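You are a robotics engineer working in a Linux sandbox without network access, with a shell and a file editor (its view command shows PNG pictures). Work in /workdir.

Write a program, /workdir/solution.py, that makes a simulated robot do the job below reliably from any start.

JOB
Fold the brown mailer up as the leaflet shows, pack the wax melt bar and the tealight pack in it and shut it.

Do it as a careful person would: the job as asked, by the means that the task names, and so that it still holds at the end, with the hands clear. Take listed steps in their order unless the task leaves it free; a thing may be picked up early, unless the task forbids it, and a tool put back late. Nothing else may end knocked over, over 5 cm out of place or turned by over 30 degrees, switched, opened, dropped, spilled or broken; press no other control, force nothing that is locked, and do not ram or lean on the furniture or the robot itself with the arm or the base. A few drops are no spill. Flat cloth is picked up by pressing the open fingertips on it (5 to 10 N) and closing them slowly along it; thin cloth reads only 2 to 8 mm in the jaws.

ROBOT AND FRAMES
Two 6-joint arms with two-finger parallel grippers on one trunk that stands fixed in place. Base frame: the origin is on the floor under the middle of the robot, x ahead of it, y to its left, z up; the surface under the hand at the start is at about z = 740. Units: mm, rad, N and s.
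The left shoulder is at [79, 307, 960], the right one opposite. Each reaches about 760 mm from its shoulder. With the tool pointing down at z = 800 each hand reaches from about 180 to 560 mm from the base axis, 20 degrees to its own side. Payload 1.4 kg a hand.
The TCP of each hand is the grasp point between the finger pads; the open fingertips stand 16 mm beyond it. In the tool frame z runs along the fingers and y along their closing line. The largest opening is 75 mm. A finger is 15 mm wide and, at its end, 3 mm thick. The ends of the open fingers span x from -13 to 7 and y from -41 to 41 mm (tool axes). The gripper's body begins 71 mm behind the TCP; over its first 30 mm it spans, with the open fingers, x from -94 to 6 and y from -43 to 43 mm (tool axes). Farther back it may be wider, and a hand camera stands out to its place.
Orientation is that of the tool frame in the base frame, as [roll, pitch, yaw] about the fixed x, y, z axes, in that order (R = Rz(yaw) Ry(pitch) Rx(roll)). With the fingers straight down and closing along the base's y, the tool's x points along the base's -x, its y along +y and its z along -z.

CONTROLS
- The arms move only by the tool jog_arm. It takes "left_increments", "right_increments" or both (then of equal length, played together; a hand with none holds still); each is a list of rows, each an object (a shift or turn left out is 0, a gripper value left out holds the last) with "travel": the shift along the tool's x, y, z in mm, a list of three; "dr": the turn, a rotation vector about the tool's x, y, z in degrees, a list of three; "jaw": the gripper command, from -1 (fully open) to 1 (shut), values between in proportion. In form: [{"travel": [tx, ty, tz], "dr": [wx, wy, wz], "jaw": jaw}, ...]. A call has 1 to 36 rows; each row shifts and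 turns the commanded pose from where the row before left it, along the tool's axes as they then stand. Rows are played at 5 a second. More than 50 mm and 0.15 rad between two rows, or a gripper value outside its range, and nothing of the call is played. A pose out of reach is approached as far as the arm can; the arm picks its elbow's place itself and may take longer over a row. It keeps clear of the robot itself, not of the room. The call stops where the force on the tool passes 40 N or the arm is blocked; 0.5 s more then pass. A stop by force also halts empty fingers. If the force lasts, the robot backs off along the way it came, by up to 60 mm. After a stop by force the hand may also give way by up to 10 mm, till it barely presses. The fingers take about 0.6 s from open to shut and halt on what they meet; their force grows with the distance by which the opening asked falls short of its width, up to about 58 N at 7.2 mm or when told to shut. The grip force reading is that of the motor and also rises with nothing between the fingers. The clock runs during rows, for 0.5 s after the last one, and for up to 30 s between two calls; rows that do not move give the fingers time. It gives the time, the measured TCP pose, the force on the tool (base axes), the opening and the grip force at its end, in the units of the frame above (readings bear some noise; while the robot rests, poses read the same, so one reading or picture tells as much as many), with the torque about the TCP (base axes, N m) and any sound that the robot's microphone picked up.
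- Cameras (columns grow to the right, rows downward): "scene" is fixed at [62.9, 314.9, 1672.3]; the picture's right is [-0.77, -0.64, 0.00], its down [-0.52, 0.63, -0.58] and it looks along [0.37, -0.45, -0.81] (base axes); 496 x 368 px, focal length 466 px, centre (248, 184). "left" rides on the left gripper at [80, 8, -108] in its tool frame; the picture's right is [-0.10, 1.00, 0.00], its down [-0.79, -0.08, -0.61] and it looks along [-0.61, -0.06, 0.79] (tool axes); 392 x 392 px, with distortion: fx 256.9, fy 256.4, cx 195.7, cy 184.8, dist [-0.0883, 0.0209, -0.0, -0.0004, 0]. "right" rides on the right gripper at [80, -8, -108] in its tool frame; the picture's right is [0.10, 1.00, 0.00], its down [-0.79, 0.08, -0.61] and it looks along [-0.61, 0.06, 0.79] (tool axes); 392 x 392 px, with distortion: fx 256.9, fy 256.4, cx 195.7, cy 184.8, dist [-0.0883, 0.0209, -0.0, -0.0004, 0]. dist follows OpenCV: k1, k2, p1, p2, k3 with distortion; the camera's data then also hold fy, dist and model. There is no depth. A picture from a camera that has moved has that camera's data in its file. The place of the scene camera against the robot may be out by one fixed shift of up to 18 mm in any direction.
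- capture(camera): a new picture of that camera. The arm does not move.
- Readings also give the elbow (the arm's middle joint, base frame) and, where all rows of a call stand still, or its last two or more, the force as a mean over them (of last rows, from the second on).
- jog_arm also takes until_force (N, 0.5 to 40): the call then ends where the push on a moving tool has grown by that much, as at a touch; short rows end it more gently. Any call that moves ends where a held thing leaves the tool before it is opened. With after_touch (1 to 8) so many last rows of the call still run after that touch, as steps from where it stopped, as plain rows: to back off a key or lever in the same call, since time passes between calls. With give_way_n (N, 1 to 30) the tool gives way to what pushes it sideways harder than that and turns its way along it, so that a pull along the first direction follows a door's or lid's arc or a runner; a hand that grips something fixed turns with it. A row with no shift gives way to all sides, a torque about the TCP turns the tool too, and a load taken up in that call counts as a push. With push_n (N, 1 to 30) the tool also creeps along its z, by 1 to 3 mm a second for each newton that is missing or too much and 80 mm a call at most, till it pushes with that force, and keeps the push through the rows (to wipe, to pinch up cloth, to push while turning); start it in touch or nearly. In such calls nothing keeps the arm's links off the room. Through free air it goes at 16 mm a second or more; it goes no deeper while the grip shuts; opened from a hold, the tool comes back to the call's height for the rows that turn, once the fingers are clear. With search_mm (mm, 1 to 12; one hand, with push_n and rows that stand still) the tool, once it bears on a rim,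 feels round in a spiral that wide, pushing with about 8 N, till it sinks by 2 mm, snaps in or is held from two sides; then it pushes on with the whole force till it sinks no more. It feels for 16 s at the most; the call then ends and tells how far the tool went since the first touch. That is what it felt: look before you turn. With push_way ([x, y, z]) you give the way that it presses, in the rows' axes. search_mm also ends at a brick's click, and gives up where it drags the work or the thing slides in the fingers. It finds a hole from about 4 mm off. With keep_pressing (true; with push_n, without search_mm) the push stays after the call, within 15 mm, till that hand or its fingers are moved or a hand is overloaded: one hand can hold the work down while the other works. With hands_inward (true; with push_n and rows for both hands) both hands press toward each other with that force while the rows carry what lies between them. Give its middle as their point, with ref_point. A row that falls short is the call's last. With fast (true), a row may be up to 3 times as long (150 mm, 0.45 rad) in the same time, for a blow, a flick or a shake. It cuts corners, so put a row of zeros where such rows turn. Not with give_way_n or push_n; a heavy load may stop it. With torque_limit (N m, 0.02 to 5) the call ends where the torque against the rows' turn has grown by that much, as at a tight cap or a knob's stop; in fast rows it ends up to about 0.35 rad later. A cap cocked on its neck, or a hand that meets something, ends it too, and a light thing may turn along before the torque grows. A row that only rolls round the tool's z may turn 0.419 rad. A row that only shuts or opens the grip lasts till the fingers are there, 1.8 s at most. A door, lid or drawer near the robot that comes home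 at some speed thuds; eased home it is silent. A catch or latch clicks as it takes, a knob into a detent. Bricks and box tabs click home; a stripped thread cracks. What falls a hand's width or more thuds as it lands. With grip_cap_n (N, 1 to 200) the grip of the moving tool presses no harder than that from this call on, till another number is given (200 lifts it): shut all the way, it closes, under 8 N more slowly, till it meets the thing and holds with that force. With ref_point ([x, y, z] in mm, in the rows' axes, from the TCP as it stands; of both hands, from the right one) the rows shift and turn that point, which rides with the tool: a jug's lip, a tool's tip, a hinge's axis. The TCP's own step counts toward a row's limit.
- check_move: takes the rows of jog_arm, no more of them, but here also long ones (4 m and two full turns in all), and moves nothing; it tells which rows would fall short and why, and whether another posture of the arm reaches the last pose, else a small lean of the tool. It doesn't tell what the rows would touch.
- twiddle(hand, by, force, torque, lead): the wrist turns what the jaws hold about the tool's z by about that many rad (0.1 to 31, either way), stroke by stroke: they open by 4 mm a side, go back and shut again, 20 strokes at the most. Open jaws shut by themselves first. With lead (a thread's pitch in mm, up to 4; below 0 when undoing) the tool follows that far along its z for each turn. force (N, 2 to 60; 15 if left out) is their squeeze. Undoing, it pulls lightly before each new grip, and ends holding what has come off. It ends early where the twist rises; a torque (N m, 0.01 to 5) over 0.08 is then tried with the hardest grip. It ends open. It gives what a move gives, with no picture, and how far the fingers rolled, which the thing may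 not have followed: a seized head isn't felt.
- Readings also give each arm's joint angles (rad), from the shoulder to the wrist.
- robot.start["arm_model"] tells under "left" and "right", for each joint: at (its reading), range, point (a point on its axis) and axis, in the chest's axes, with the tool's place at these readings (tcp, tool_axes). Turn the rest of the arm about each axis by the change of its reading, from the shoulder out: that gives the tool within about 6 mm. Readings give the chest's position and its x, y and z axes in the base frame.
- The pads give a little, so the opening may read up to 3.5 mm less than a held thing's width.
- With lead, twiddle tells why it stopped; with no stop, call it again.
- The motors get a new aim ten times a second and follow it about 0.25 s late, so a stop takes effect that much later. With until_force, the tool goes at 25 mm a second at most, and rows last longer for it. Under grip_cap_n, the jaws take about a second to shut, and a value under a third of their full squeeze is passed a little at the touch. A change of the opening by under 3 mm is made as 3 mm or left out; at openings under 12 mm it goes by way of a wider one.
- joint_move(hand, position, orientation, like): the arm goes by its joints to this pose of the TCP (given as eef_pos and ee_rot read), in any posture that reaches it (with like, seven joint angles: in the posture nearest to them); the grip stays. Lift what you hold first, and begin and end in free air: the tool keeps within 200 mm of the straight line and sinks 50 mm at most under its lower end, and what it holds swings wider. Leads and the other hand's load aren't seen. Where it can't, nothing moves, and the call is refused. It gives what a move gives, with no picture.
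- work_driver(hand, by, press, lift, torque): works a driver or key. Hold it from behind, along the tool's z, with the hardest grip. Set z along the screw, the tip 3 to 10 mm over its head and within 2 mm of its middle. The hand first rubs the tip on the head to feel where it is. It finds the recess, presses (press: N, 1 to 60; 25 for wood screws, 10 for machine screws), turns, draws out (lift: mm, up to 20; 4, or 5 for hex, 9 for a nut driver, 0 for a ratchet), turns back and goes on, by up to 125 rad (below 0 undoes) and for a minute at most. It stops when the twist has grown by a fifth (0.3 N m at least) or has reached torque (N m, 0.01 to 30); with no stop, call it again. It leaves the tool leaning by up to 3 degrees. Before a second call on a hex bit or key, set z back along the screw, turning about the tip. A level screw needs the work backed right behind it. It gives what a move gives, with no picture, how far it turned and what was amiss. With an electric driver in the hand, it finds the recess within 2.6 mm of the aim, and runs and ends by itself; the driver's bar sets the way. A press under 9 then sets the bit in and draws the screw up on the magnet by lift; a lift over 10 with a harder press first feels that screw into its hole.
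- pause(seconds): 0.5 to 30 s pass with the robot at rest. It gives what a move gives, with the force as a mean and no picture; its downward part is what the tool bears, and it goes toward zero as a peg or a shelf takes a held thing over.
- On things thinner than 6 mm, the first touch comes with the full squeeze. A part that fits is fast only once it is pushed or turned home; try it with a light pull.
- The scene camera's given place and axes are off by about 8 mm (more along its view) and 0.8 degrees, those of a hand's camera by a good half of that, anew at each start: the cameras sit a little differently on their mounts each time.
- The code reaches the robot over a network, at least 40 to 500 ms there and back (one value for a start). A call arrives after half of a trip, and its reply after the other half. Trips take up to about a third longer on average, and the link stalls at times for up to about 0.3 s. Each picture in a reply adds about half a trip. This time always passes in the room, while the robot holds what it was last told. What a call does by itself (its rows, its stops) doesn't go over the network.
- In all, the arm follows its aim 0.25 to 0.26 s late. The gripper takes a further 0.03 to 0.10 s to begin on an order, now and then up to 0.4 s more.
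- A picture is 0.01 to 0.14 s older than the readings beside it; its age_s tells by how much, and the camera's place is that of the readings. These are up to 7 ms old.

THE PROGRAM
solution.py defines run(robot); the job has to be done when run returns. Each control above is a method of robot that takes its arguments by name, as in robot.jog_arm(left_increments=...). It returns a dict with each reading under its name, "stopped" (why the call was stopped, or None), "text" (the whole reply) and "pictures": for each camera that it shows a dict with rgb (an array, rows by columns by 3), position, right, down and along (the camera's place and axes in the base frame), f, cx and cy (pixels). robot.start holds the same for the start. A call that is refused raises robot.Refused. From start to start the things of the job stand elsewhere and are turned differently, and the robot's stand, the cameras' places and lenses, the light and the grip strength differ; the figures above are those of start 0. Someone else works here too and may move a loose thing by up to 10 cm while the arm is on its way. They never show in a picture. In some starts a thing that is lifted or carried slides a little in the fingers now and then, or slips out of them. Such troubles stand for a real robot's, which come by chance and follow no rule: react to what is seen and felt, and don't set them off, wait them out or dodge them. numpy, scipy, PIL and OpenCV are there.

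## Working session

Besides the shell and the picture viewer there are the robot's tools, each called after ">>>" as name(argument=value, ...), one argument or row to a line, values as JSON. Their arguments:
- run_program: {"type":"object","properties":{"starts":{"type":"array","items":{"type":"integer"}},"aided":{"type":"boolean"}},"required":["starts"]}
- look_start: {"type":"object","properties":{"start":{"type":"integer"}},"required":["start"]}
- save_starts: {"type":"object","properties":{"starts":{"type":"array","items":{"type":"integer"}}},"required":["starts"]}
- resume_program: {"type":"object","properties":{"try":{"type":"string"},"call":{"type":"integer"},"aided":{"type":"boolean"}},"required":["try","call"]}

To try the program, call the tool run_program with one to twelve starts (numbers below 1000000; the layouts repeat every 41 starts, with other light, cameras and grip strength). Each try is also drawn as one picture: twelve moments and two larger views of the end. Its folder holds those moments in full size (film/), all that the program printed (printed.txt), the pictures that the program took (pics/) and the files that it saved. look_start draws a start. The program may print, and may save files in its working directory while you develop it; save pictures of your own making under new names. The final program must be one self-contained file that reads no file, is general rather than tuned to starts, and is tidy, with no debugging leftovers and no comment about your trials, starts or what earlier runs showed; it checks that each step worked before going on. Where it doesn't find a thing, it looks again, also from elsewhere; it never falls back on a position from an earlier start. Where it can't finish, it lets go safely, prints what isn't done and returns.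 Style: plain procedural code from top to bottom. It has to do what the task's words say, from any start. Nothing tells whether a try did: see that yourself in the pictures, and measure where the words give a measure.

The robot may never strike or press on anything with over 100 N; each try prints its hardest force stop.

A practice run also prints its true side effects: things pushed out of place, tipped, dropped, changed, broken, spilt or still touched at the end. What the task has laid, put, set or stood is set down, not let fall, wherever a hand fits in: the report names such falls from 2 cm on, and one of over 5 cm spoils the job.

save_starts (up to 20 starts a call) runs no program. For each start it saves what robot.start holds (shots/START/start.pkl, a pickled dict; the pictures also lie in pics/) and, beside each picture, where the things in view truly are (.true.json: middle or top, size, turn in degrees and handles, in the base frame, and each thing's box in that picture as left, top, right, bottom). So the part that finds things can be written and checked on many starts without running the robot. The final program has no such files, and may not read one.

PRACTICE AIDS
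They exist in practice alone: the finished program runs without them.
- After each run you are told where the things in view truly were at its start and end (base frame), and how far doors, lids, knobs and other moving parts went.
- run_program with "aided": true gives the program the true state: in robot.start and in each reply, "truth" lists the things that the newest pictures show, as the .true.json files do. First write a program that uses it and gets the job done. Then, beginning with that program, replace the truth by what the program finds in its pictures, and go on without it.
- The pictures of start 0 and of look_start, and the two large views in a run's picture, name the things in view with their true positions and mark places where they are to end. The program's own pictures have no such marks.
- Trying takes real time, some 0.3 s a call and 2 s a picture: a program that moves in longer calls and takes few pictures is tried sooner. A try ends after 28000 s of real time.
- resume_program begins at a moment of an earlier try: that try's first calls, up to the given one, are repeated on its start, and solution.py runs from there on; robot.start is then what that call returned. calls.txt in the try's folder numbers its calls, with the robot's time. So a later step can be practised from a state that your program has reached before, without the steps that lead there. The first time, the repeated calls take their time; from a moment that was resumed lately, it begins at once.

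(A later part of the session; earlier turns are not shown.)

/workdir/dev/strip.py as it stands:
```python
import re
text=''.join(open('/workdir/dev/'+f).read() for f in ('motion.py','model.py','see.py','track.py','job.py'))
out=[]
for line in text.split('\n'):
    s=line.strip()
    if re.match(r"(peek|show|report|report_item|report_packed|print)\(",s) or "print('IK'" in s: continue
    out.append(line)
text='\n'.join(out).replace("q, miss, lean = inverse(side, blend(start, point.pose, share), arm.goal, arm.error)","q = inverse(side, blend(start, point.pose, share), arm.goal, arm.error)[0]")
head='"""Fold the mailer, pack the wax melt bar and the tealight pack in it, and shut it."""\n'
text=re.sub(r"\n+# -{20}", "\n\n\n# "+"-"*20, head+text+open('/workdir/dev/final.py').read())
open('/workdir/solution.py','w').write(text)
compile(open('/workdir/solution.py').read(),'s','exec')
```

```bash
cd /workdir; cp dev/sol_120.py solution.py; for s in 2220 2126; do echo == $s; sed -n '/^close_right_side/,$p' runs/123_start$s/dev.txt | cut -c1-170; done
```

```text
== 2220
close_right_side 620 c239
  L28 c249 q0.64 [403 -3 y-90] rbe=83
    .tipped [404 -1 y-90 t9] 
  L29 c257 q0.55 [408 2 y-88] rbe=85 ro=46
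    .rolled [408 2 y-88] rbe=90 rfe=90 ri=53 ro=90 rt=99
    .rocked 0 [408 2 y-88] ri=107 rt=73
    .rocked 13 [407 1 y-88] ri=101 rt=80
SOUND heard: click
    .rocked 16 [407 1 y-88] front=89 ri=99 rt=82
pressed r goal [83.5 -4.  60. ] err [-1.7 -2.2  2.9] felt [ -1.4   2.4 -24.7] [407 1 y-88] ri=86 rt=94
  L30 c288 q0.67 [411 -1 y-88]  | rt~86 ri~92
pack_wax 743 c288
  lack -31
  item [472. 244.] 117 d [ 0. -4.] 1
  L31 c298 q0.57 [411 -1 y-88]  | lt~87 li~94 rt~86 ri~92
  slip 0.67 -4.0
down l goal [-10.   0.   9.] err [0.5 3.  1. ] felt [ 0.5 -0.1 -4.4] [411 -1 y-88] 
  L32 c305 q0.58 [411 -1 y-88]  | lt~86 li~94 rt~86 ri~92
  packed 0.93 [-2.6  2.3] true [-3.9  3.1]
pack_tealights 791 c306
  lack -190
  item [ 448. -392.] 93 d [-1. -1.] 1
  L33 c316 q0.45 [411 -1 y-88]  | lt~86 li~94 rt~84 ri~94
  slip 0.72 3.7
down r goal [10.  0. 27.] err [-1.8  1.3  0.8] felt [-0.1  0.3 -4. ] [411 -1 y-88] 
  L34 c323 q0.51 [411 -1 y-88]  | lt~86 li~94 rt~84 ri~94
  packed 0.93 [1.8 0.3] true [-1.  1.]
fold_wings 834 c324
  L35 c326 q0.66 [411 -1 y-88] lbe=89 | lt~86 li~94 rt~84 ri~94
  L36 c330 q0.46 [411 -1 y-88]  | lt~86 li~94 rt~84 ri~93
  L37 c338 q0.57 [405 -6 y-89] llw=99 rlw=59 | lt~86 li~94 rt~84 ri~94
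    .clamped [407 -9 y-89 t1] flap=49 rlw=164
  L38 c345 q0.62 [407 -3 y-90] llw=57 | flap~62 lt~85 li~95 rt~83 ri~95
    .clamped [407 -4 y-89] llw=157 lid=-33
  L39 c353 q0.52 [410 -8 y-86] rlw=94 | flap~61 lt~85 li~95 rt~83 ri~95
    .forward [413 -13 y-85] back=91 llw=172 lid=58
  L40 c363 q0.33 [418 -15 y-87] llw=104 lid=23 | lt~85 li~95 rt~83 ri~95
shut_lid 933 c363
  L41 c366 q0.49 [418 -15 y-87]  | lt~85 li~95 rt~83 ri~95
  L42 c369 q0.61 [418 -15 y-87]  | lt~85 li~95 rt~82 ri~95
IK left miss 0 lean 7 [0.33, 1.36, 0.68, 0.95, 0.63, 0.39]
IK right miss 7 lean 21 [0.59, 0.92, 0.68, 1.5, 1.15, -0.55]
  L43 c373 q0.56 [406 -16 y-88]  | lt~85 li~95 rt~82 ri~95
  L44 c377 q0.63 [406 -14 y-89] flap=110 lid=46 | lt~85 li~95 rt~82 ri~95
 r goal [ -1.5  -7.9 106.8] err [ 0.8 -0.5  0.2] felt [ 0.1  2.5 -1.2] [406 -14 y-89] 
 l goal [-4.1 55.8 42.9] err [1.4 4.6 7.3] felt [ 1.  -2.6 -0.6] [406 -14 y-89] 
  L45 c380 q0.53 [406 -14 y-89] flap=113 lid=75 | lt~85 li~95 rt~82 ri~95
 r goal [  0.  -20.6  73.9] err [-0.1  0.7 -2.8] felt [ 3.1 -1.   5.2] [406 -14 y-89] 
 l goal [-2.3 55.3 42.8] err [1.9 4.5 7. ] felt [ 0.9 -2.5 -0.7] [406 -14 y-89] 
    .tucked [405 -15 y-89] flap=92 lid=88
  L46 c384 q0.74 [405 -15 y-89]  | lt~85 li~95 rt~82 ri~95
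    .pressed [405 -15 y-89] flap=88 lid=92
  L47 c391 q0.47 [405 -15 y-89]  | lt~85 li~95 rt~82 ri~96
IK left miss 0 lean 15 [-0.11, 0.73, 1.12, 1.5, 0.69, -0.16]
== 2126
close_right_side 470 c230
  L27 c240 q0.55 [400 -3 y-89] rbe=82 | lt~88
    .tipped [400 2 y-89 t8] 
  L28 c248 q0.56 [403 2 y-88] rbe=89 ro=45 rt=3 | lt~88 li~93
    .rolled [403 2 y-88] rfe=90 ri=54 ro=90 rt=99
    .rocked 0 [403 1 y-88] ri=107 rt=73
SOUND heard: click
    .rocked 13 [403 1 y-88] ri=101 rt=80
pressed r goal [82.2 -4.  60. ] err [-1.4 -2.7  2.6] felt [ -0.9   2.2 -24.6] [403 1 y-88] ri=86 rt=94
  L29 c275 q0.69 [409 -2 y-88]  | rt~86 ri~92
pack_wax 559 c275
  lack -81
  item [470. 292.] 75 d [-2. -1.] 0
  L30 c287 q0.56 [409 -2 y-88]  | lt~86 li~94 rt~86 ri~92
  slip 0.66 -2.8
down l goal [-10.   0.   9.] err [-2.4  0.9  2.6] felt [ 1.3  0.8 -6.6] [409 -2 y-88] 
  L31 c294 q0.63 [409 -2 y-88]  | lt~86 li~94 rt~86 ri~92
  packed 0.94 [-4.3  0.2] true [-4.   0.1]
pack_tealights 602 c295
  lack -131
  item [ 484. -336.] 84 d [2. 3.] -1
  L32 c305 q0.47 [409 -2 y-88]  | lt~86 li~94 rt~84 ri~94
  slip 0.73 7.1
down r goal [10.  0. 27.] err [-1.8 -0.4  0.3] felt [ 0.3  0.1 -3.1] [409 -2 y-88] 
  L33 c312 q0.53 [409 -2 y-88]  | lt~86 li~94 rt~84 ri~93
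  packed 0.93 [ 2.1 -2.2] true [-1. -1.]
fold_wings 637 c313
  L34 c315 q0.70 [409 -2 y-88]  | lt~86 li~94 rt~84 ri~94
  L35 c319 q0.55 [409 -2 y-88]  | lt~85 li~95 rt~84 ri~94
  L36 c327 q0.67 [402 -7 y-89] llw=100 rlw=56 | lt~85 li~95 rt~84
    .clamped [404 -8 y-91 t1] rlw=163
  L37 c334 q0.54 [404 -2 y-91 t1] llw=57 | lt~85 rt~83 ri~95
    .clamped [404 -7 y-90 t1] llw=153 rlw=165
  L38 c342 q0.60 [407 -13 y-87 t1] lid=-34 rlw=99 | lt~85 li~95 llw~161 rt~82
    .forward [409 -17 y-87] back=91 front=90 llw=172 lid=58
  L39 c352 q0.46 [412 -19 y-88] llw=103 lid=22 | lt~85 li~95 rt~82 ri~95
shut_lid 721 c352
  L40 c355 q0.52 [412 -19 y-88]  | lt~85 li~95 rt~82 ri~95
  L41 c358 q0.58 [412 -19 y-88]  | lt~85 li~95 rt~82 ri~96
  L42 c362 q0.56 [407 -19 y-88]  | lt~84 li~95 rt~82 ri~96
  L43 c366 q0.63 [404 -19 y-88] flap=112 lid=45 | lt~84 li~95 rt~82 ri~96
 r goal [ -0.9  -5.4 107.2] err [ 1.4 -1.8  0.4] felt [0.8 2.2 0.6] [404 -19 y-88] 
 l goal [-0.9 55.1 43.1] err [0.4 4.3 5.6] felt [ 1.8 -2.2 -1.2] [404 -19 y-88] 
  L44 c369 q0.54 [402 -19 y-88] flap=115 | flap~103 lt~84 li~95 rt~82 ri~96 rlw~92
 r goal [  0.6  -5.3 105.8] err [ 0.4 -1.2 -1.2] felt [ 0.5  4.2 -0.7] [402 -19 y-88] 
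 l goal [-1.  55.5 43.6] err [ 0.2  3.4 -2.1] felt [-0.  -4.5  0.2] [402 -19 y-88] 
  L45 c372 q0.62 [402 -19 y-88]  | lt~84 li~95 rt~82 ri~96 rlw~92
 r goal [ -0.6  -6.1 106.3] err [ 1.   0.1 -1.6] felt [-0.3  5.5 -2.4] [402 -19 y-88] 
 l goal [-0.9 55.6 43.4] err [ 0.4  3.7 -1. ] felt [-0.4 -6.   0.3] [402 -19 y-88] 
  L46 c375 q0.54 [402 -19 y-88] lid=73 | lt~84 li~95 rt~81 ri~96 rlw~92
 r goal [  1.6 -20.6  74.8] err [0.2 1.8 0. ] felt [1.5 4.1 1.8] [402 -19 y-88] 
 l goal [-0.3 56.6 42.3] err [ 0.4  3.7 -0.7] felt [-0.4 -5.9  0.3] [402 -19 y-88] 
    .tucked [400 -19 y-88] flap=94 lid=86
  L47 c379 q0.65 [399 -20 y-88]  | lt~84 li~96 rt~81 ri~96
    .pressed [398 -20 y-88] flap=88 lid=92
  L48 c386 q0.51 [398 -20 y-88]  | lt~84 li~96 rt~81 ri~96
IK left miss 0 lean 14 [-0.11, 0.69, 1.17, 1.5, 0.7, -0.18]
```

```bash
cd /workdir; sed -n '/^crease_flap/,/^raise_back_wall/p' runs/123_start2220/dev.txt | cut -c1-170; cd dev; cat > exp.py <<'P'
_lack=room_lacking
def room_lacking(side, grasp):
    return {'left':70,'right':95}[side]
P
./X 123_start2220 pack_wax
```

```text
crease_flap 11 c7
  L1 c13 q0.71 [362 -69 y-68] 
  L2 c19 q0.54 [367 -96 y-30] 
  L3 c25 q0.63 [417 -102 y6] 
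  L4 c28 q0.71 [417 -102 y6] 
  L5 c48 q0.81 [417 -102 y6] back=7
    .peak [419 -110 y5 t7] flap=106
  L6 c66 q0.64 [419 -109 y5 t7] flap=61
start_front_crease 145 c66
    .peak [422 -147 y5 t75] back=22 front=75 lo=2 lid=5 ro=2
  L7 c78 q0.63 [418 -106 y5 t7] back=7 front=30 lo=0 lid=-1 ro=0 | front~-10
TROUBLE the front panel does not stay folded
IK left miss 0 lean 9 [0.56, 0.67, 0.68, 1.48, 1.33, 0.75]
IK right miss 0 lean 8 [-0.38, 0.78, 1.1, 1.5, 0.9, -0.45]
IK right miss 0 lean 7 [-0.47, 0.72, 1.07, 1.5, 0.92, -0.47]
  L8 c91 q0.62* [418 -106 y5 t7]  | front~77
start_front_crease 202 c91
raise_front_wall 202 c91
    .peak [418 -106 y5] front=147 lfe=-28 rfe=-28
  L9 c106 q0.69 [417 -105 y5 t8] front=87 lfe=-12 rfe=-12 | lfe~-6
raise_back_wall 269 c106
resume 123_start2220 call 288
```

>>> resume_program(
  try="123_start2220",
  call=288,
  aided=true,
)

```text
start 2220: the program ran to its end; ended at 1099 s after 146 calls; force stops 0; side effects: none; picture: runs/124_start2220/film.png
truly, at the start (base frame, mm): brown mailer middle [393.0, -81.0, 741.0], turned -98.0 degrees; wax melt bar middle [472.0, 248.0, 749.0], turned -64.0 degrees; brown mailer inside top [396.0, -82.0, 743.0], turned -98.0 degrees; tealight pack middle [449.0, -391.0, 749.0], turned -88.0 degrees; lavender pane middle [603.0, 420.0, 807.0], turned -90.0 degrees; brown mailer right inner wall middle [366.0, -268.0, 741.0], turned to -0.0 degrees (shut 90.0, open 0.0); heather pane middle [603.0, 545.0, 807.0], turned -90.0 degrees; brown mailer right wall top middle [371.0, -235.0, 741.0], turned to -0.0 degrees (shut 90.0, open 0.0); brown mailer left inner wall middle [419.0, 105.0, 741.0], turned to -0.0 degrees (shut 90.0, open 0.0); brown mailer right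 outer wall middle [376.0, -200.0, 741.0], turned to -0.0 degrees (shut 90.0, open 0.0); brown mailer right front ear middle [297.0, -177.0, 741.0], turned to -0.0 degrees (shut 90.0, open 0.0); brown mailer left wall top middle [414.0, 72.0, 741.0], turned to -0.0 degrees (shut 90.0, open 0.0)
truly, at the end (base frame, mm): brown mailer left wall top middle [402.0, 91.0, 804.0], turned to 90.8 degrees (shut 90.0, open 0.0); brown mailer right wall top middle [402.0, -80.0, 804.0], turned to 93.3 degrees (shut 90.0, open 0.0); brown mailer left outer wall middle [402.0, 94.0, 773.0], turned to 89.6 degrees (shut 90.0, open 0.0); brown mailer right outer wall middle [402.0, -83.0, 773.0], turned to 89.6 degrees (shut 90.0, open 0.0); brown mailer left inner wall middle [402.0, 87.0, 774.0], turned to 88.5 degrees (shut 90.0, open 0.0); brown mailer right lid wing middle [404.0, -69.0, 779.0], turned to 96.0 degrees (shut 90.0, open 0.0); brown mailer left lid wing middle [403.0, 77.0, 780.0], turned to 103.2 degrees (shut 90.0, open 0.0); brown mailer right inner wall middle [402.0, -76.0, 773.0], turned to 86.1 degrees (shut 90.0, open 0.0); brown mailer lid middle [402.0, 6.0, 802.0], turned to 91.5 degrees (shut 90.0, open 0.0); brown mailer front wall middle [350.0, 6.0, 773.0], turned to 89.2 degrees (shut 90.0, open 0.0); brown mailer tuck flap middle [353.0, 6.0, 772.0], turned to 88.1 degrees (shut 90.0, open 0.0); brown mailer back wall middle [453.0, 6.0, 773.0], turned to 91.2 degrees (shut 90.0, open 0.0); lavender pane middle [603.0, 420.0, 807.0], turned -90.0 degrees
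truly, parts that move: brown mailer right inner wall turns from 90 (shut) to 0 (open) degrees: -0 at the start, -0 to 109.9 on the way, 86.1 at the end; brown mailer right wall top turns from 90 (shut) to 0 (open) degrees: -0 at the start, -0.1 to 99.3 on the way, 93.3 at the end; brown mailer left inner wall turns from 90 (shut) to 0 (open) degrees: -0 at the start, -0.1 to 109.9 on the way, 88.5 at the end; brown mailer right outer wall turns from 90 (shut) to 0 (open) degrees: -0 at the start, -0 to 90.4 on the way, 89.6 at the end; brown mailer right front ear turns from 90 (shut) to 0 (open) degrees: -0 at the start, -27.9 to 150.1 on the way, 89.4 at the end; brown mailer left wall top turns from 90 (shut) to 0 (open) degrees: -0 at the start, -0.1 to 95.6 on the way, 90.8 at the end; brown mailer front wall turns from 90 (shut) to 0 (open) degrees: 0 at the start, 0 to 147.1 on the way, 89.2 at the end; brown mailer left front ear turns from 90 (shut) to 0 (open) degrees: -0 at the start, -27.9 to 141 on the way, 89.4 at the end
END
```

```bash
cd /workdir; cp dev/sol_120.py solution.py; cut -c1-150 runs/124_start2220/dev.txt | sed 's/| lt.*//'; cat dev/replay.py dev/lv.py | head -70
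```

```text
pack_wax 743 c288
  lack 70
  L0 c294 q0.68 [411 -1 y-88] back=89 flap=59 front=89 lbe=89 lfe=89 li=87 llw=13 lo=90 lt=93 lid=-36 rbe=89 rfe=89 ri=86 ro=90 rt=93 | rt~86
  L1 c303 q0.65 [408 -97 y-90]  | rt~85 ri~93
  item [472. 244.] 117 d [ 0. -4.] 1
  L2 c313 q0.57 [408 -97 y-90]  | li~94 rt~84
  slip 0.69 -7.9
down l goal [-10.   0.   9.] err [-0.5 -0.6  2.2] felt [ 1.  -0.3 -3.8] [408 -97 y-90] 
  L3 c320 q0.57 [408 -97 y-90]  | li~94 rt~84
  packed 0.94 [-4.9 -0.2] true [-5.  0.]
pack_tealights 822 c321
  lack 95
  L4 c327 q0.69 [408 -97 y-90]  | li~94 rt~84
  L5 c336 q0.63 [409 20 y-90]  | rt~84
  item [ 450. -390.] 93 d [1. 1.] 1
  L6 c346 q0.43 [409 20 y-90]  | rt~83 ri~95
  slip 0.73 9.9
down r goal [ 8.1  0.  27. ] err [-1.9  1.5  0.6] felt [-0.3  0.3 -4.1] [409 20 y-90] 
  L7 c353 q0.49 [409 20 y-90]  | rt~82 ri~95
  packed 0.93 [4.2 0.1] true [1. 1.]
fold_wings 901 c354
  L8 c356 q0.63 [409 20 y-90]  | rt~82 ri~95
  L9 c360 q0.43 [409 20 y-90]  | li~95 rt~83 ri~95
  L10 c368 q0.60 [406 16 y-89] llw=99 rlw=58 | li~95 rt~83
    .clamped [407 15 y-90 t1] flap=52 rlw=165
  L11 c375 q0.60 [408 21 y-91] llw=57 lid=-33 | flap~62 rt~82 ri~95
    .clamped [407 18 y-90] llw=158
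  L12 c383 q0.53 [411 14 y-86] rlw=96 | flap~62 lt~85 li~95 rt~82
    .forward [411 9 y-86] llw=172 lid=59
  L13 c393 q0.39 [414 7 y-89] llw=104 lid=24 
shut_lid 999 c393
  L14 c396 q0.46 [414 7 y-89]  
  L15 c399 q0.59 [414 7 y-89]  
IK left miss 0 lean 7 [0.16, 1.23, 0.68, 1.34, 0.64, 0.07]
IK left miss 0 lean 7 [0.3, 1.35, 0.68, 1.04, 0.63, 0.3]
  L16 c403 q0.57 [406 7 y-89]  
  L17 c407 q0.62 [405 7 y-89] flap=112 lid=43 
 r goal [ -3.9  -7.1 107.7] err [1.6 0.8 1.3] felt [-0.3  2.6 -1.7] [405 7 y-89] 
 l goal [-4.6 56.  43.3] err [1.7 4.2 9.4] felt [ 0.7 -3.5 -1.6] [405 7 y-89] 
  L18 c410 q0.68 [405 7 y-89] flap=115 
 r goal [ -0.3  -7.4 106.1] err [-1.8  1.4 -0.3] felt [0.3 4.  0.2] [405 7 y-89] 
 l goal [-4.1 54.  42.9] err [0.9 6.2 4.3] felt [ 1.  -4.2 -1.3] [405 7 y-89] 
  L19 c413 q0.55 [405 7 y-89] lid=73 
 r goal [  3.6 -19.6  74.6] err [-1.7  1.3 -1.8] felt [2.6 1.2 3.9] [405 7 y-89] 
 l goal [-1.9 54.3 42.7] err [1.1 6.1 4.4] felt [ 1.  -4.  -1.1] [405 7 y-89] 
    .tucked [403 6 y-90] flap=93 lid=86
  L20 c417 q0.76 [402 6 y-90]  
    .pressed [402 6 y-90] flap=88 lid=92
  L21 c424 q0.48 [402 6 y-90]  
IK left miss 1 lean 18 [-0.16, 0.7, 1.14, 1.5, 0.72, -0.2]
exec(open('/workdir/dev/pv.py').read())
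for f in ('see.py','track.py'): exec(open('/workdir/dev/'+f).read())
import time
class Fake:
    def capture(s,camera): return {'pictures':s.e['pics']}
def draw(view,values,s=1):
    e=edges_in_view(view.picture,invert(camera_pose(view,values))@panel_poses(values)); im=view.picture['rgb'][:,:,::-1].copy()
    for p,k in zip(e.spot,e.kind): cv2.circle(im,(int(p[0]+.5),int(p[1]+.5)),1,((0,255,0),(255,0,0),(255,0,255))[k],-1)
    im=im[::-1,::-1] if view.camera!='scene' else im[:,52:444]
    return cv2.resize(im,None,fx=s,fy=s,interpolation=cv2.INTER_AREA)
ab=lambda n:''.join(w[0] for w in n.split()) if ' ' in n else n
def replay(run,show=()):
    L,st=load_log(run); r=Fake(); r.start=st; set_up(r); start_tracking(); ims=[]
    for side in SIDES: state.arms[side].mount=find_mount(side,st['pictures'][side])
    for k,e in enumerate(L):
        r.e=e; state.reply=e['reply']; t=time.time(); unsure=[]
        for side in SIDES: state.arms[side].force=e['force'][side]
        for box,mm,deg,c in e['expected']:
            expect(box,mm,deg,tilt=(4,5) if e['step'] in('start_front_crease','raise_front_wall','square_back_wall') else (0,.7),**c); unsure+=[n for n,v in c.items() if v[1]>=12]
        if k==0: views=[take_view(c) for c in ('scene','left','right')]; b=search(views)
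        else: views=[take_view(c) for c in SIDES]; state.belief.spread[:20,:20]+=np.diag([1.2,1.2,.6,.3]+[1.2]*16)**2; b=best_fit(views,state.belief)
        adopt(b); state.last_angles=dict(state.angles); m=b.mean; sd=np.sqrt(np.diag(b.spread))
        bad=' '.join('%s %.0f/%.0f~%.0f'%(ab(n),state.angles[n]+m[3]*(n=='back'),e['angles'][n],sd[SLOT[n]]) for n in HINGES if abs(state.angles[n]+m[3]*(n=='back')-e['angles'][n])>5 and e['seen'].get(n,{}).get('call',0)>e['call']-3)
        if bad or quality(b)<.3 or abs(m[:2]-e['box'][:2,3]).max()>6 or time.time()-t>2.5: print('%2d %-9s q%.2f d[%3.0f %3.0f %3.0f] t%.0f/%.0f %.0fs'%(k,e['step'][:9],quality(b),*(m[:2]-e['box'][:2,3]),wrap(m[2]-heading(e['box'])),m[3],e['tilt'],time.time()-t),bad)
        if k in show: ims+=[label(draw(v,m,.8),'%d %s'%(k,v.camera)) for v in views]
    if ims: sheet(ims,4)
if __name__=='__main__': replay(sys.argv[1],[int(a) for a in sys.argv[2:]])
exec(open('/workdir/dev/pv.py').read())
for f in ('see.py','track.py'): exec(open('/workdir/dev/'+f).read())
def report(*a): pass
def get(run):
    L,arms=pickle.load(open(glob.glob('/workdir/runs/%s*/log.pkl'%run)[0],'rb')); state.arms=arms; return L
def load(e):
    vs=[]
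    for v in e['views']:
        p=dict(v['picture']); p['rgb']=cv2.imdecode(p['rgb'],1); vs.append(SimpleNamespace(camera=v['camera'],picture=p,joints=v['joints'],layers=colour_layers(p['rgb'])))
    for s in SIDES: state.arms[s].mount=e['mounts'][s]
    state.belief=belief_of(e['prior'][0],np.float64(e['prior'][1])+1e-7*np.eye(62)); state.locked=e['locked']; state.last_angles=e['last']; return vs
def draw(view,values,s=1):
    e=edges_in_view(view.picture,invert(camera_pose(view,values))@panel_poses(values)); im=view.picture['rgb'][:,:,::-1].copy()
    for p,k in zip(e.spot,e.kind): cv2.circle(im,(int(p[0]+.5),int(p[1]+.5)),1,((0,255,0),(255,0,0),(255,0,255))[k],-1)
    im=im if view.camera!='scene' else im[:,52:444]
    return cv2.resize(im,None,fx=s,fy=s,interpolation=cv2.INTER_AREA)
if __name__=='__main__':
    L=get(sys.argv[1]); ims=[]
    for k in sys.argv[2:]:
        e=L[int(k)]
        ims+=[label(draw(v,e['mean'],.8),'%s %s'%(k,v.camera)) for v in load(e)[:2]]
    sheet(ims,4)
```

```bash
cd /workdir/dev; : > exp.py; python3 strip.py; awk 'length>130' ../solution.py; cp ../solution.py sol_125.py; cp sol_120.py ../solution.py; timeout 100 python3 lv.py 123_start2220 7 8; grep -n "imwrite" pv.py
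```

```text
34:    cv2.imwrite(out,M)
```

```bash
cd /workdir; sed -n 26,36p dev/pv.py; ls -t v | head -3
```

```text
            uv,z=proj(c,T,np.linspace(a,b,k))
            for (u,v),d in zip(uv,z):
                if d>20: cv2.circle(im,(int((u+.5)*s),int((v+.5)*s)),0 if s<2 else 1,col,-1)
    return im
def sheet(ims,cols,out='/workdir/v/m.png'):
    h=max(i.shape[0] for i in ims);w=max(i.shape[1] for i in ims)
    M=np.zeros((h*((len(ims)+cols-1)//cols),w*cols,3),np.uint8)
    for k,im in enumerate(ims): M[k//cols*h:k//cols*h+im.shape[0],k%cols*w:k%cols*w+im.shape[1]]=im
    cv2.imwrite(out,M)
def label(im,t):
    im=np.ascontiguousarray(im); cv2.putText(im,t,(3,13),0,0.45,(0,0,0),3);cv2.putText(im,t,(3,13),0,0.45,(255,255,255),1); return im
m.png
m2.png
s0.png
```

View /workdir/v/m.png

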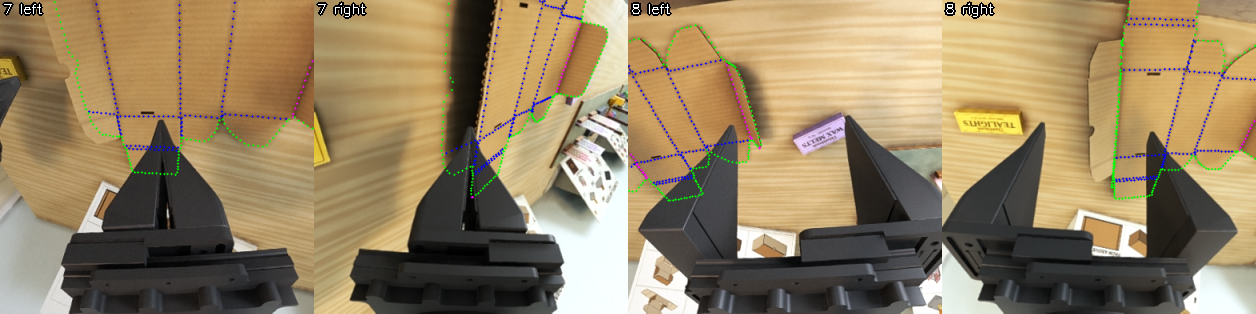

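```bash
cd /workdir; cp dev/sol_125.py solution.py; diff dev/sol_120.py solution.py
```

```text
1435c1435
<     centre_box()
---
>     set_box_at(free_middle(180, 180))
1438,1440c1438,1439
< def centre_box():
<     """Bring the open box to where both hands reach all of it."""
<     y = free_middle(180, 180)
---
> def set_box_at(y):
>     """Bring the open box square to the robot, where both hands reach all of it."""
1504a1504,1509
> def room_lacking(side, grasp):
>     """By how much the gripper's body, fingers or camera would come too near the lid's wing on their way down."""
>     outline = [(x, y, z) for x, z in ((-94, -87), (0, 0), (110, -124)) for y in (-43, 43)]
>     return 140 - (SIGN[side] * apply(invert(state.box) @ grasp, outline)[:, 0]).min()
> 
> 
1506a1512,1516
>     lack = room_lacking(side, grasp)
>     if lack > 0:
>         fly(**{side: beside(side)})
>         set_box_at(np.clip(state.box[1, 3] + SIGN[side] * (lack + 25), -130, 110))
>         grasp = leaning(locate(side, name))
1659c1669
<     centre_box()
---
>     set_box_at(np.clip(state.box[1, 3], -55, 55))
```

>>> run_program(
  starts=[2233,2234,2235,2236,2237,2238,2239,2241,2242,2244,2245,2247],
)

```text
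start 2233: the program ran to its end; ended at 789 s after 393 calls; force stops 0; side effects: none; picture: runs/125_start2233/film.png
truly, at the start (base frame, mm): brown mailer middle [368.0, 9.0, 741.0], turned -53.0 degrees; wax melt bar middle [342.0, 278.0, 749.0], turned -94.0 degrees; brown mailer inside top [372.0, 12.0, 743.0], turned -53.0 degrees; tealight pack middle [371.0, -387.0, 749.0], turned -97.0 degrees; brown mailer right front ear middle [368.0, -126.0, 741.0], turned to -0.0 degrees (shut 90.0, open 0.0); brown mailer left outer wall middle [296.0, 105.0, 741.0], turned to -0.0 degrees (shut 90.0, open 0.0); brown mailer left wall top middle [275.0, 133.0, 741.0], turned to -0.0 degrees (shut 90.0, open 0.0); brown mailer left front ear middle [239.0, 46.0, 741.0], turned to -0.0 degrees (shut 90.0, open 0.0); brown mailer left inner wall middle [255.0, 160.0, 741.0], turned to -0.0 degrees (shut 90.0, open 0.0); brown mailer front wall middle [302.0, -40.0, 741.0], turned to 0.0 degrees (shut 90.0, open 0.0); brown mailer left back ear middle [369.0, 144.0, 741.0], turned to 0.0 degrees (shut 90.0, open 0.0); brown mailer right outer wall middle [441.0, -87.0, 741.0], turned to -0.0 degrees (shut 90.0, open 0.0); brown mailer right wall top middle [462.0, -114.0, 741.0], turned to -0.0 degrees (shut 90.0, open 0.0); brown mailer right inner wall middle [482.0, -142.0, 741.0], turned to -0.0 degrees (shut 90.0, open 0.0); brown mailer back wall middle [435.0, 59.0, 741.0], turned to -0.0 degrees (shut 90.0, open 0.0); brown mailer left lid wing middle [439.0, 188.0, 741.0], turned to 0.0 degrees (shut 90.0, open 0.0)
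truly, at the end (base frame, mm): brown mailer right wall top middle [401.0, -97.0, 804.0], turned to 93.5 degrees (shut 90.0, open 0.0); brown mailer left wall top middle [396.0, 73.0, 804.0], turned to 92.2 degrees (shut 90.0, open 0.0); brown mailer right outer wall middle [401.0, -101.0, 773.0], turned to 89.6 degrees (shut 90.0, open 0.0); brown mailer right lid wing middle [402.0, -86.0, 779.0], turned to 98.4 degrees (shut 90.0, open 0.0); brown mailer right inner wall middle [400.0, -94.0, 773.0], turned to 85.9 degrees (shut 90.0, open 0.0); brown mailer left outer wall middle [396.0, 76.0, 773.0], turned to 89.6 degrees (shut 90.0, open 0.0); brown mailer left inner wall middle [396.0, 69.0, 774.0], turned to 87.1 degrees (shut 90.0, open 0.0); brown mailer lid middle [399.0, -12.0, 802.0], turned to 91.5 degrees (shut 90.0, open 0.0); brown mailer front wall middle [346.0, -14.0, 773.0], turned to 89.2 degrees (shut 90.0, open 0.0); brown mailer tuck flap middle [349.0, -14.0, 772.0], turned to 88.1 degrees (shut 90.0, open 0.0); brown mailer back wall middle [449.0, -11.0, 773.0], turned to 91.2 degrees (shut 90.0, open 0.0); lavender pane middle [503.0, 420.0, 807.0], turned -90.0 degrees; heather pane middle [623.0, 420.0, 807.0], turned -90.0 degrees; heather pane middle [503.0, 545.0, 807.0], turned -90.0 degrees; mailer leaflet middle [727.0, -97.0, 873.0], turned -90.0 degrees
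truly, parts that move: brown mailer right front ear turns from 90 (shut) to 0 (open) degrees: -0 at the start, -24 to 147.1 on the way, 89.4 at the end; brown mailer left outer wall turns from 90 (shut) to 0 (open) degrees: -0 at the start, -0 to 90.4 on the way, 89.6 at the end; brown mailer left wall top turns from 90 (shut) to 0 (open) degrees: -0 at the start, -0.1 to 94.6 on the way, 92.2 at the end; brown mailer left front ear turns from 90 (shut) to 0 (open) degrees: -0 at the start, -24 to 140.8 on the way, 89.4 at the end; brown mailer left inner wall turns from 90 (shut) to 0 (open) degrees: -0 at the start, -0.3 to 109.9 on the way, 87.1 at the end; brown mailer front wall turns from 90 (shut) to 0 (open) degrees: 0 at the start, 0 to 145.2 on the way, 89.2 at the end; brown mailer left back ear turns from 90 (shut) to 0 (open) degrees: 0 at the start, -1.8 to 145.2 on the way, 89.4 at the end; brown mailer right outer wall turns from 90 (shut) to 0 (open) degrees: -0 at the start, -0 to 90.4 on the way, 89.6 at the end
The mailer is folded, packed and shut.

start 2234: the program ran to its end; ended at 957 s after 453 calls; force stops 1, the hardest at 40 N; side effects: none; picture: runs/125_start2234/film.png
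truly, at the start (base frame, mm): brown mailer middle [351.0, -59.0, 741.0], turned -84.0 degrees; wax melt bar middle [424.0, 264.0, 749.0], turned -85.0 degrees; brown mailer inside top [355.0, -58.0, 743.0], turned -84.0 degrees; tealight pack middle [427.0, -384.0, 749.0], turned -90.0 degrees; brown mailer left front ear middle [258.0, 40.0, 741.0], turned to -0.0 degrees (shut 90.0, open 0.0); brown mailer left wall top middle [334.0, 95.0, 741.0], turned to -0.0 degrees (shut 90.0, open 0.0); brown mailer left inner wall middle [331.0, 129.0, 741.0], turned to -0.0 degrees (shut 90.0, open 0.0); brown mailer left outer wall middle [338.0, 61.0, 741.0], turned to -0.0 degrees (shut 90.0, open 0.0); brown mailer front wall middle [269.0, -67.0, 741.0], turned to 0.0 degrees (shut 90.0, open 0.0); brown mailer left back ear middle [420.0, 57.0, 741.0], turned to 0.0 degrees (shut 90.0, open 0.0); brown mailer back wall middle [434.0, -50.0, 741.0], turned to -0.0 degrees (shut 90.0, open 0.0); brown mailer left lid wing middle [504.0, 59.0, 741.0], turned to 0.0 degrees (shut 90.0, open 0.0); brown mailer right front ear middle [281.0, -174.0, 741.0], turned to -0.0 degrees (shut 90.0, open 0.0); brown mailer lid middle [514.0, -41.0, 741.0], turned to -0.0 degrees (shut 90.0, open 0.0); brown mailer right outer wall middle [364.0, -178.0, 741.0], turned to -0.0 degrees (shut 90.0, open 0.0); brown mailer right back ear middle [444.0, -157.0, 741.0], turned to 0.0 degrees (shut 90.0, open 0.0)
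truly, at the end (base frame, mm): brown mailer right wall top middle [403.0, -106.0, 804.0], turned to 93.5 degrees (shut 90.0, open 0.0); brown mailer left wall top middle [400.0, 64.0, 804.0], turned to 92.4 degrees (shut 90.0, open 0.0); brown mailer right outer wall middle [403.0, -109.0, 773.0], turned to 89.6 degrees (shut 90.0, open 0.0); brown mailer right lid wing middle [404.0, -95.0, 779.0], turned to 96.7 degrees (shut 90.0, open 0.0); brown mailer right inner wall middle [403.0, -102.0, 773.0], turned to 85.8 degrees (shut 90.0, open 0.0); brown mailer left outer wall middle [399.0, 68.0, 773.0], turned to 89.6 degrees (shut 90.0, open 0.0); brown mailer left inner wall middle [400.0, 60.0, 774.0], turned to 86.9 degrees (shut 90.0, open 0.0); brown mailer left lid wing middle [401.0, 51.0, 780.0], turned to 103.2 degrees (shut 90.0, open 0.0); brown mailer lid middle [402.0, -21.0, 802.0], turned to 91.5 degrees (shut 90.0, open 0.0); brown mailer front wall middle [349.0, -22.0, 773.0], turned to 89.2 degrees (shut 90.0, open 0.0); brown mailer tuck flap middle [352.0, -22.0, 772.0], turned to 88.1 degrees (shut 90.0, open 0.0); brown mailer back wall middle [452.0, -20.0, 773.0], turned to 91.2 degrees (shut 90.0, open 0.0); lavender pane middle [553.0, 420.0, 807.0], turned -90.0 degrees; heather pane middle [673.0, 420.0, 807.0], turned -90.0 degrees; heather pane middle [553.0, 545.0, 807.0], turned -90.0 degrees
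truly, parts that move: brown mailer left front ear turns from 90 (shut) to 0 (open) degrees: -0 at the start, -32.9 to 140.7 on the way, 89.4 at the end; brown mailer left wall top turns from 90 (shut) to 0 (open) degrees: -0 at the start, -0 to 94.6 on the way, 92.4 at the end; brown mailer left inner wall turns from 90 (shut) to 0 (open) degrees: -0 at the start, -0 to 110.6 on the way, 86.9 at the end; brown mailer left outer wall turns from 90 (shut) to 0 (open) degrees: -0 at the start, -0 to 90.4 on the way, 89.6 at the end; brown mailer front wall turns from 90 (shut) to 0 (open) degrees: 0 at the start, 0 to 148.3 on the way, 89.2 at the end; brown mailer left back ear turns from 90 (shut) to 0 (open) degrees: 0 at the start, -1.9 to 142 on the way, 89.5 at the end; brown mailer back wall turns from 90 (shut) to 0 (open) degrees: -0 at the start, -0 to 102 on the way, 91.2 at the end; brown mailer left lid wing turns from 90 (shut) to 0 (open) degrees: 0 at the start, 0 to 172 on the way, 103.2 at the end
start_front_crease: the front panel does not stay folded
fold_left_ears: a move was stopped: stopped in row 8 (left hand): the force on the tool passed its limit at 40 N (the readings are from after the stop); the commanded pose is now the measured one
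pack_tealights: the tealight pack is not between the fingers
The mailer is folded, packed and shut.

start 2235: the program ran to its end; ended at 910 s after 437 calls; force stops 0; side effects: none; picture: runs/125_start2235/film.png
truly, at the start (base frame, mm): brown mailer middle [488.0, -109.0, 741.0], turned -102.0 degrees; wax melt bar middle [520.0, 213.0, 749.0], turned -100.0 degrees; brown mailer inside top [491.0, -110.0, 743.0], turned -102.0 degrees; tealight pack middle [483.0, -423.0, 749.0], turned -128.0 degrees; brown mailer right inner wall middle [449.0, -294.0, 741.0], turned to -0.0 degrees (shut 90.0, open 0.0); lavender pane middle [653.0, 370.0, 807.0], turned -90.0 degrees; heather pane middle [653.0, 495.0, 807.0], turned -90.0 degrees; brown mailer right wall top middle [456.0, -260.0, 741.0], turned to -0.0 degrees (shut 90.0, open 0.0); brown mailer right front ear middle [386.0, -197.0, 741.0], turned to -0.0 degrees (shut 90.0, open 0.0); brown mailer right outer wall middle [463.0, -226.0, 741.0], turned to -0.0 degrees (shut 90.0, open 0.0)
truly, at the end (base frame, mm): brown mailer right wall top middle [393.0, -116.0, 804.0], turned to 94.2 degrees (shut 90.0, open 0.0); brown mailer right outer wall middle [393.0, -119.0, 773.0], turned to 89.6 degrees (shut 90.0, open 0.0); brown mailer right lid wing middle [395.0, -104.0, 779.0], turned to 98.4 degrees (shut 90.0, open 0.0); brown mailer right inner wall middle [393.0, -112.0, 773.0], turned to 85.1 degrees (shut 90.0, open 0.0); brown mailer left wall top middle [395.0, 54.0, 804.0], turned to 92.2 degrees (shut 90.0, open 0.0); brown mailer lid middle [394.0, -31.0, 802.0], turned to 91.5 degrees (shut 90.0, open 0.0); brown mailer left outer wall middle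 [395.0, 58.0, 773.0], turned to 89.6 degrees (shut 90.0, open 0.0); brown mailer left inner wall middle [395.0, 51.0, 774.0], turned to 87.1 degrees (shut 90.0, open 0.0); brown mailer left lid wing middle [396.0, 41.0, 780.0], turned to 103.2 degrees (shut 90.0, open 0.0); brown mailer front wall middle [342.0, -30.0, 773.0], turned to 89.2 degrees (shut 90.0, open 0.0); brown mailer tuck flap middle [345.0, -30.0, 772.0], turned to 88.1 degrees (shut 90.0, open 0.0); brown mailer back wall middle [445.0, -31.0, 773.0], turned to 91.2 degrees (shut 90.0, open 0.0); lavender pane middle [653.0, 370.0, 807.0], turned -90.0 degrees
truly, parts that move: brown mailer right inner wall turns from 90 (shut) to 0 (open) degrees: -0 at the start, -0 to 110.3 on the way, 85.1 at the end; brown mailer right wall top turns from 90 (shut) to 0 (open) degrees: -0 at the start, -0.3 to 99.3 on the way, 94.2 at the end; brown mailer right front ear turns from 90 (shut) to 0 (open) degrees: -0 at the start, -28 to 146.7 on the way, 89.4 at the end; brown mailer right outer wall turns from 90 (shut) to 0 (open) degrees: -0 at the start, -0 to 90.4 on the way, 89.6 at the end; brown mailer front wall turns from 90 (shut) to 0 (open) degrees: 0 at the start, 0 to 147.2 on the way, 89.2 at the end; brown mailer left front ear turns from 90 (shut) to 0 (open) degrees: -0 at the start, -28 to 142.2 on the way, 89.4 at the end; brown mailer left inner wall turns from 90 (shut) to 0 (open) degrees: -0 at the start, -0 to 110.5 on the way, 87.1 at the end; brown mailer right back ear turns from 90 (shut) to 0 (open) degrees: 0 at the start, -1.8 to 138.4 on the way, 89.4 at the end
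start_front_crease: the front panel does not stay folded
The mailer is folded, packed and shut.

start 2236: the program ran to its end; ended at 945 s after 404 calls; force stops 0; side effects: none; picture: runs/125_start2236/film.png
truly, at the start (base frame, mm): brown mailer middle [454.0, -30.0, 741.0], turned -113.0 degrees; wax melt bar middle [447.0, 361.0, 749.0], turned -112.0 degrees; brown mailer inside top [458.0, -31.0, 743.0], turned -113.0 degrees; tealight pack middle [441.0, -310.0, 749.0], turned -71.0 degrees; brown mailer right inner wall middle [382.0, -204.0, 741.0], turned to -0.0 degrees (shut 90.0, open 0.0); brown mailer right wall top middle [395.0, -173.0, 741.0], turned to -0.0 degrees (shut 90.0, open 0.0); brown mailer right outer wall middle [408.0, -141.0, 741.0], turned to -0.0 degrees (shut 90.0, open 0.0); brown mailer right front ear middle [338.0, -98.0, 741.0], turned to -0.0 degrees (shut 90.0, open 0.0); brown mailer right back ear middle [488.0, -160.0, 741.0], turned to 0.0 degrees (shut 90.0, open 0.0); brown mailer front wall middle [378.0, 2.0, 741.0], turned to 0.0 degrees (shut 90.0, open 0.0); brown mailer back wall middle [531.0, -62.0, 741.0], turned to -0.0 degrees (shut 90.0, open 0.0); brown mailer right lid wing middle [567.0, -185.0, 741.0], turned to 0.0 degrees (shut 90.0, open 0.0); brown mailer left front ear middle [420.0, 101.0, 741.0], turned to -0.0 degrees (shut 90.0, open 0.0); brown mailer lid middle [606.0, -93.0, 741.0], turned to -0.0 degrees (shut 90.0, open 0.0); brown mailer left outer wall middle [500.0, 81.0, 741.0], turned to -0.0 degrees (shut 90.0, open 0.0); brown mailer left wall top middle [514.0, 113.0, 741.0], turned to -0.0 degrees (shut 90.0, open 0.0)
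truly, at the end (base frame, mm): brown mailer right wall top middle [401.0, -107.0, 804.0], turned to 93.8 degrees (shut 90.0, open 0.0); brown mailer left wall top middle [385.0, 63.0, 804.0], turned to 92.4 degrees (shut 90.0, open 0.0); brown mailer right outer wall middle [401.0, -110.0, 773.0], turned to 89.6 degrees (shut 90.0, open 0.0); brown mailer right lid wing middle [401.0, -96.0, 779.0], turned to 96.1 degrees (shut 90.0, open 0.0); brown mailer right inner wall middle [400.0, -103.0, 773.0], turned to 85.5 degrees (shut 90.0, open 0.0); brown mailer left outer wall middle [385.0, 66.0, 773.0], turned to 89.6 degrees (shut 90.0, open 0.0); brown mailer left inner wall middle [385.0, 59.0, 774.0], turned to 87.0 degrees (shut 90.0, open 0.0); brown mailer left lid wing middle [388.0, 50.0, 780.0], turned to 103.2 degrees (shut 90.0, open 0.0); brown mailer lid middle [393.0, -22.0, 802.0], turned to 91.5 degrees (shut 90.0, open 0.0); brown mailer front wall middle [341.0, -27.0, 773.0], turned to 89.2 degrees (shut 90.0, open 0.0); brown mailer tuck flap middle [344.0, -26.0, 772.0], turned to 88.1 degrees (shut 90.0, open 0.0); brown mailer back wall middle [443.0, -17.0, 773.0], turned to 91.2 degrees (shut 90.0, open 0.0)
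truly, parts that move: brown mailer right inner wall turns from 90 (shut) to 0 (open) degrees: -0 at the start, -0 to 111.3 on the way, 85.5 at the end; brown mailer right wall top turns from 90 (shut) to 0 (open) degrees: -0 at the start, -0.1 to 99.3 on the way, 93.8 at the end; brown mailer right outer wall turns from 90 (shut) to 0 (open) degrees: -0 at the start, -0 to 90.4 on the way, 89.6 at the end; brown mailer right front ear turns from 90 (shut) to 0 (open) degrees: -0 at the start, -25.6 to 144.5 on the way, 89.4 at the end; brown mailer right back ear turns from 90 (shut) to 0 (open) degrees: 0 at the start, -3.2 to 139.2 on the way, 89.4 at the end; brown mailer front wall turns from 90 (shut) to 0 (open) degrees: 0 at the start, 0 to 145.7 on the way, 89.2 at the end; brown mailer back wall turns from 90 (shut) to 0 (open) degrees: -0 at the start, -0 to 100.7 on the way, 91.2 at the end; brown mailer right lid wing turns from 90 (shut) to 0 (open) degrees: 0 at the start, 0 to 161.4 on the way, 96.1 at the end
The mailer is folded, packed and shut.

start 2237: the program ran to its end; ended at 919 s after 430 calls; force stops 0; side effects: none; picture: runs/125_start2237/film.png
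truly, at the start (base frame, mm): brown mailer middle [364.0, -71.0, 741.0], turned -54.0 degrees; wax melt bar middle [387.0, 266.0, 749.0], turned -103.0 degrees; brown mailer inside top [367.0, -69.0, 743.0], turned -54.0 degrees; tealight pack middle [423.0, -386.0, 749.0], turned -104.0 degrees; brown mailer right front ear middle [361.0, -206.0, 741.0], turned to -0.0 degrees (shut 90.0, open 0.0); brown mailer front wall middle [297.0, -120.0, 741.0], turned to 0.0 degrees (shut 90.0, open 0.0); brown mailer right outer wall middle [435.0, -168.0, 741.0], turned to -0.0 degrees (shut 90.0, open 0.0); brown mailer right wall top middle [455.0, -196.0, 741.0], turned to -0.0 degrees (shut 90.0, open 0.0); brown mailer right inner wall middle [475.0, -224.0, 741.0], turned to -0.0 degrees (shut 90.0, open 0.0); brown mailer left wall top middle [273.0, 54.0, 741.0], turned to -0.0 degrees (shut 90.0, open 0.0); brown mailer left inner wall middle [253.0, 81.0, 741.0], turned to -0.0 degrees (shut 90.0, open 0.0); brown mailer right back ear middle [493.0, -110.0, 741.0], turned to 0.0 degrees (shut 90.0, open 0.0); brown mailer left outer wall middle [293.0, 26.0, 741.0], turned to -0.0 degrees (shut 90.0, open 0.0); brown mailer back wall middle [431.0, -22.0, 741.0], turned to -0.0 degrees (shut 90.0, open 0.0); brown mailer left back ear middle [367.0, 64.0, 741.0], turned to 0.0 degrees (shut 90.0, open 0.0); brown mailer left front ear middle [235.0, -32.0, 741.0], turned to -0.0 degrees (shut 90.0, open 0.0)
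truly, at the end (base frame, mm): brown mailer right wall top middle [395.0, -107.0, 804.0], turned to 93.5 degrees (shut 90.0, open 0.0); brown mailer right outer wall middle [395.0, -110.0, 773.0], turned to 89.6 degrees (shut 90.0, open 0.0); brown mailer left wall top middle [394.0, 63.0, 804.0], turned to 92.1 degrees (shut 90.0, open 0.0); brown mailer right lid wing middle [397.0, -95.0, 779.0], turned to 98.5 degrees (shut 90.0, open 0.0); brown mailer right inner wall middle [395.0, -103.0, 773.0], turned to 85.9 degrees (shut 90.0, open 0.0); brown mailer left outer wall middle [394.0, 67.0, 773.0], turned to 89.6 degrees (shut 90.0, open 0.0); brown mailer left inner wall middle [394.0, 60.0, 774.0], turned to 87.2 degrees (shut 90.0, open 0.0); brown mailer left lid wing middle [395.0, 50.0, 780.0], turned to 103.2 degrees (shut 90.0, open 0.0); brown mailer lid middle [395.0, -22.0, 802.0], turned to 91.5 degrees (shut 90.0, open 0.0); brown mailer front wall middle [343.0, -22.0, 773.0], turned to 89.2 degrees (shut 90.0, open 0.0); brown mailer tuck flap middle [346.0, -22.0, 772.0], turned to 88.1 degrees (shut 90.0, open 0.0); brown mailer back wall middle [445.0, -21.0, 773.0], turned to 91.2 degrees (shut 90.0, open 0.0); lavender pane middle [553.0, 420.0, 807.0], turned -90.0 degrees; heather pane middle [673.0, 420.0, 807.0], turned -90.0 degrees; heather pane middle [553.0, 545.0, 807.0], turned -90.0 degrees
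truly, parts that move: brown mailer right front ear turns from 90 (shut) to 0 (open) degrees: -0 at the start, -24.7 to 150.2 on the way, 89.4 at the end; brown mailer front wall turns from 90 (shut) to 0 (open) degrees: 0 at the start, 0 to 145.5 on the way, 89.2 at the end; brown mailer right outer wall turns from 90 (shut) to 0 (open) degrees: -0 at the start, -0 to 90.4 on the way, 89.6 at the end; brown mailer right wall top turns from 90 (shut) to 0 (open) degrees: -0 at the start, -0 to 99.2 on the way, 93.5 at the end; brown mailer right inner wall turns from 90 (shut) to 0 (open) degrees: -0 at the start, -0 to 111.5 on the way, 85.9 at the end; brown mailer left wall top turns from 90 (shut) to 0 (open) degrees: -0 at the start, -0 to 94.3 on the way, 92.1 at the end; brown mailer left inner wall turns from 90 (shut) to 0 (open) degrees: -0 at the start, -0 to 110.7 on the way, 87.2 at the end; brown mailer right back ear turns from 90 (shut) to 0 (open) degrees: 0 at the start, -0.8 to 141.5 on the way, 89.4 at the end
pack_wax: the wax melt bar is not between the fingers
The mailer is folded, packed and shut.

start 2238: the program ran to its end; ended at 850 s after 418 calls; force stops 0; side effects: none; picture: runs/125_start2238/film.png
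truly, at the start (base frame, mm): brown mailer middle [402.0, 56.0, 741.0], turned -108.0 degrees; wax melt bar middle [466.0, 329.0, 749.0], turned -111.0 degrees; brown mailer inside top [406.0, 55.0, 743.0], turned -108.0 degrees; tealight pack middle [423.0, -340.0, 749.0], turned -82.0 degrees; brown mailer right inner wall middle [343.0, -123.0, 741.0], turned to -0.0 degrees (shut 90.0, open 0.0); brown mailer right wall top middle [353.0, -91.0, 741.0], turned to -0.0 degrees (shut 90.0, open 0.0); brown mailer right outer wall middle [364.0, -58.0, 741.0], turned to -0.0 degrees (shut 90.0, open 0.0); brown mailer right front ear middle [291.0, -20.0, 741.0], turned to -0.0 degrees (shut 90.0, open 0.0); brown mailer right back ear middle [446.0, -72.0, 741.0], turned to 0.0 degrees (shut 90.0, open 0.0); brown mailer front wall middle [324.0, 82.0, 741.0], turned to 0.0 degrees (shut 90.0, open 0.0); brown mailer right lid wing middle [527.0, -91.0, 741.0], turned to 0.0 degrees (shut 90.0, open 0.0); brown mailer back wall middle [481.0, 30.0, 741.0], turned to -0.0 degrees (shut 90.0, open 0.0); brown mailer lid middle [558.0, 4.0, 741.0], turned to -0.0 degrees (shut 90.0, open 0.0); brown mailer left front ear middle [359.0, 184.0, 741.0], turned to -0.0 degrees (shut 90.0, open 0.0); brown mailer left outer wall middle [440.0, 170.0, 741.0], turned to -0.0 degrees (shut 90.0, open 0.0); brown mailer left back ear middle [514.0, 132.0, 741.0], turned to 0.0 degrees (shut 90.0, open 0.0)
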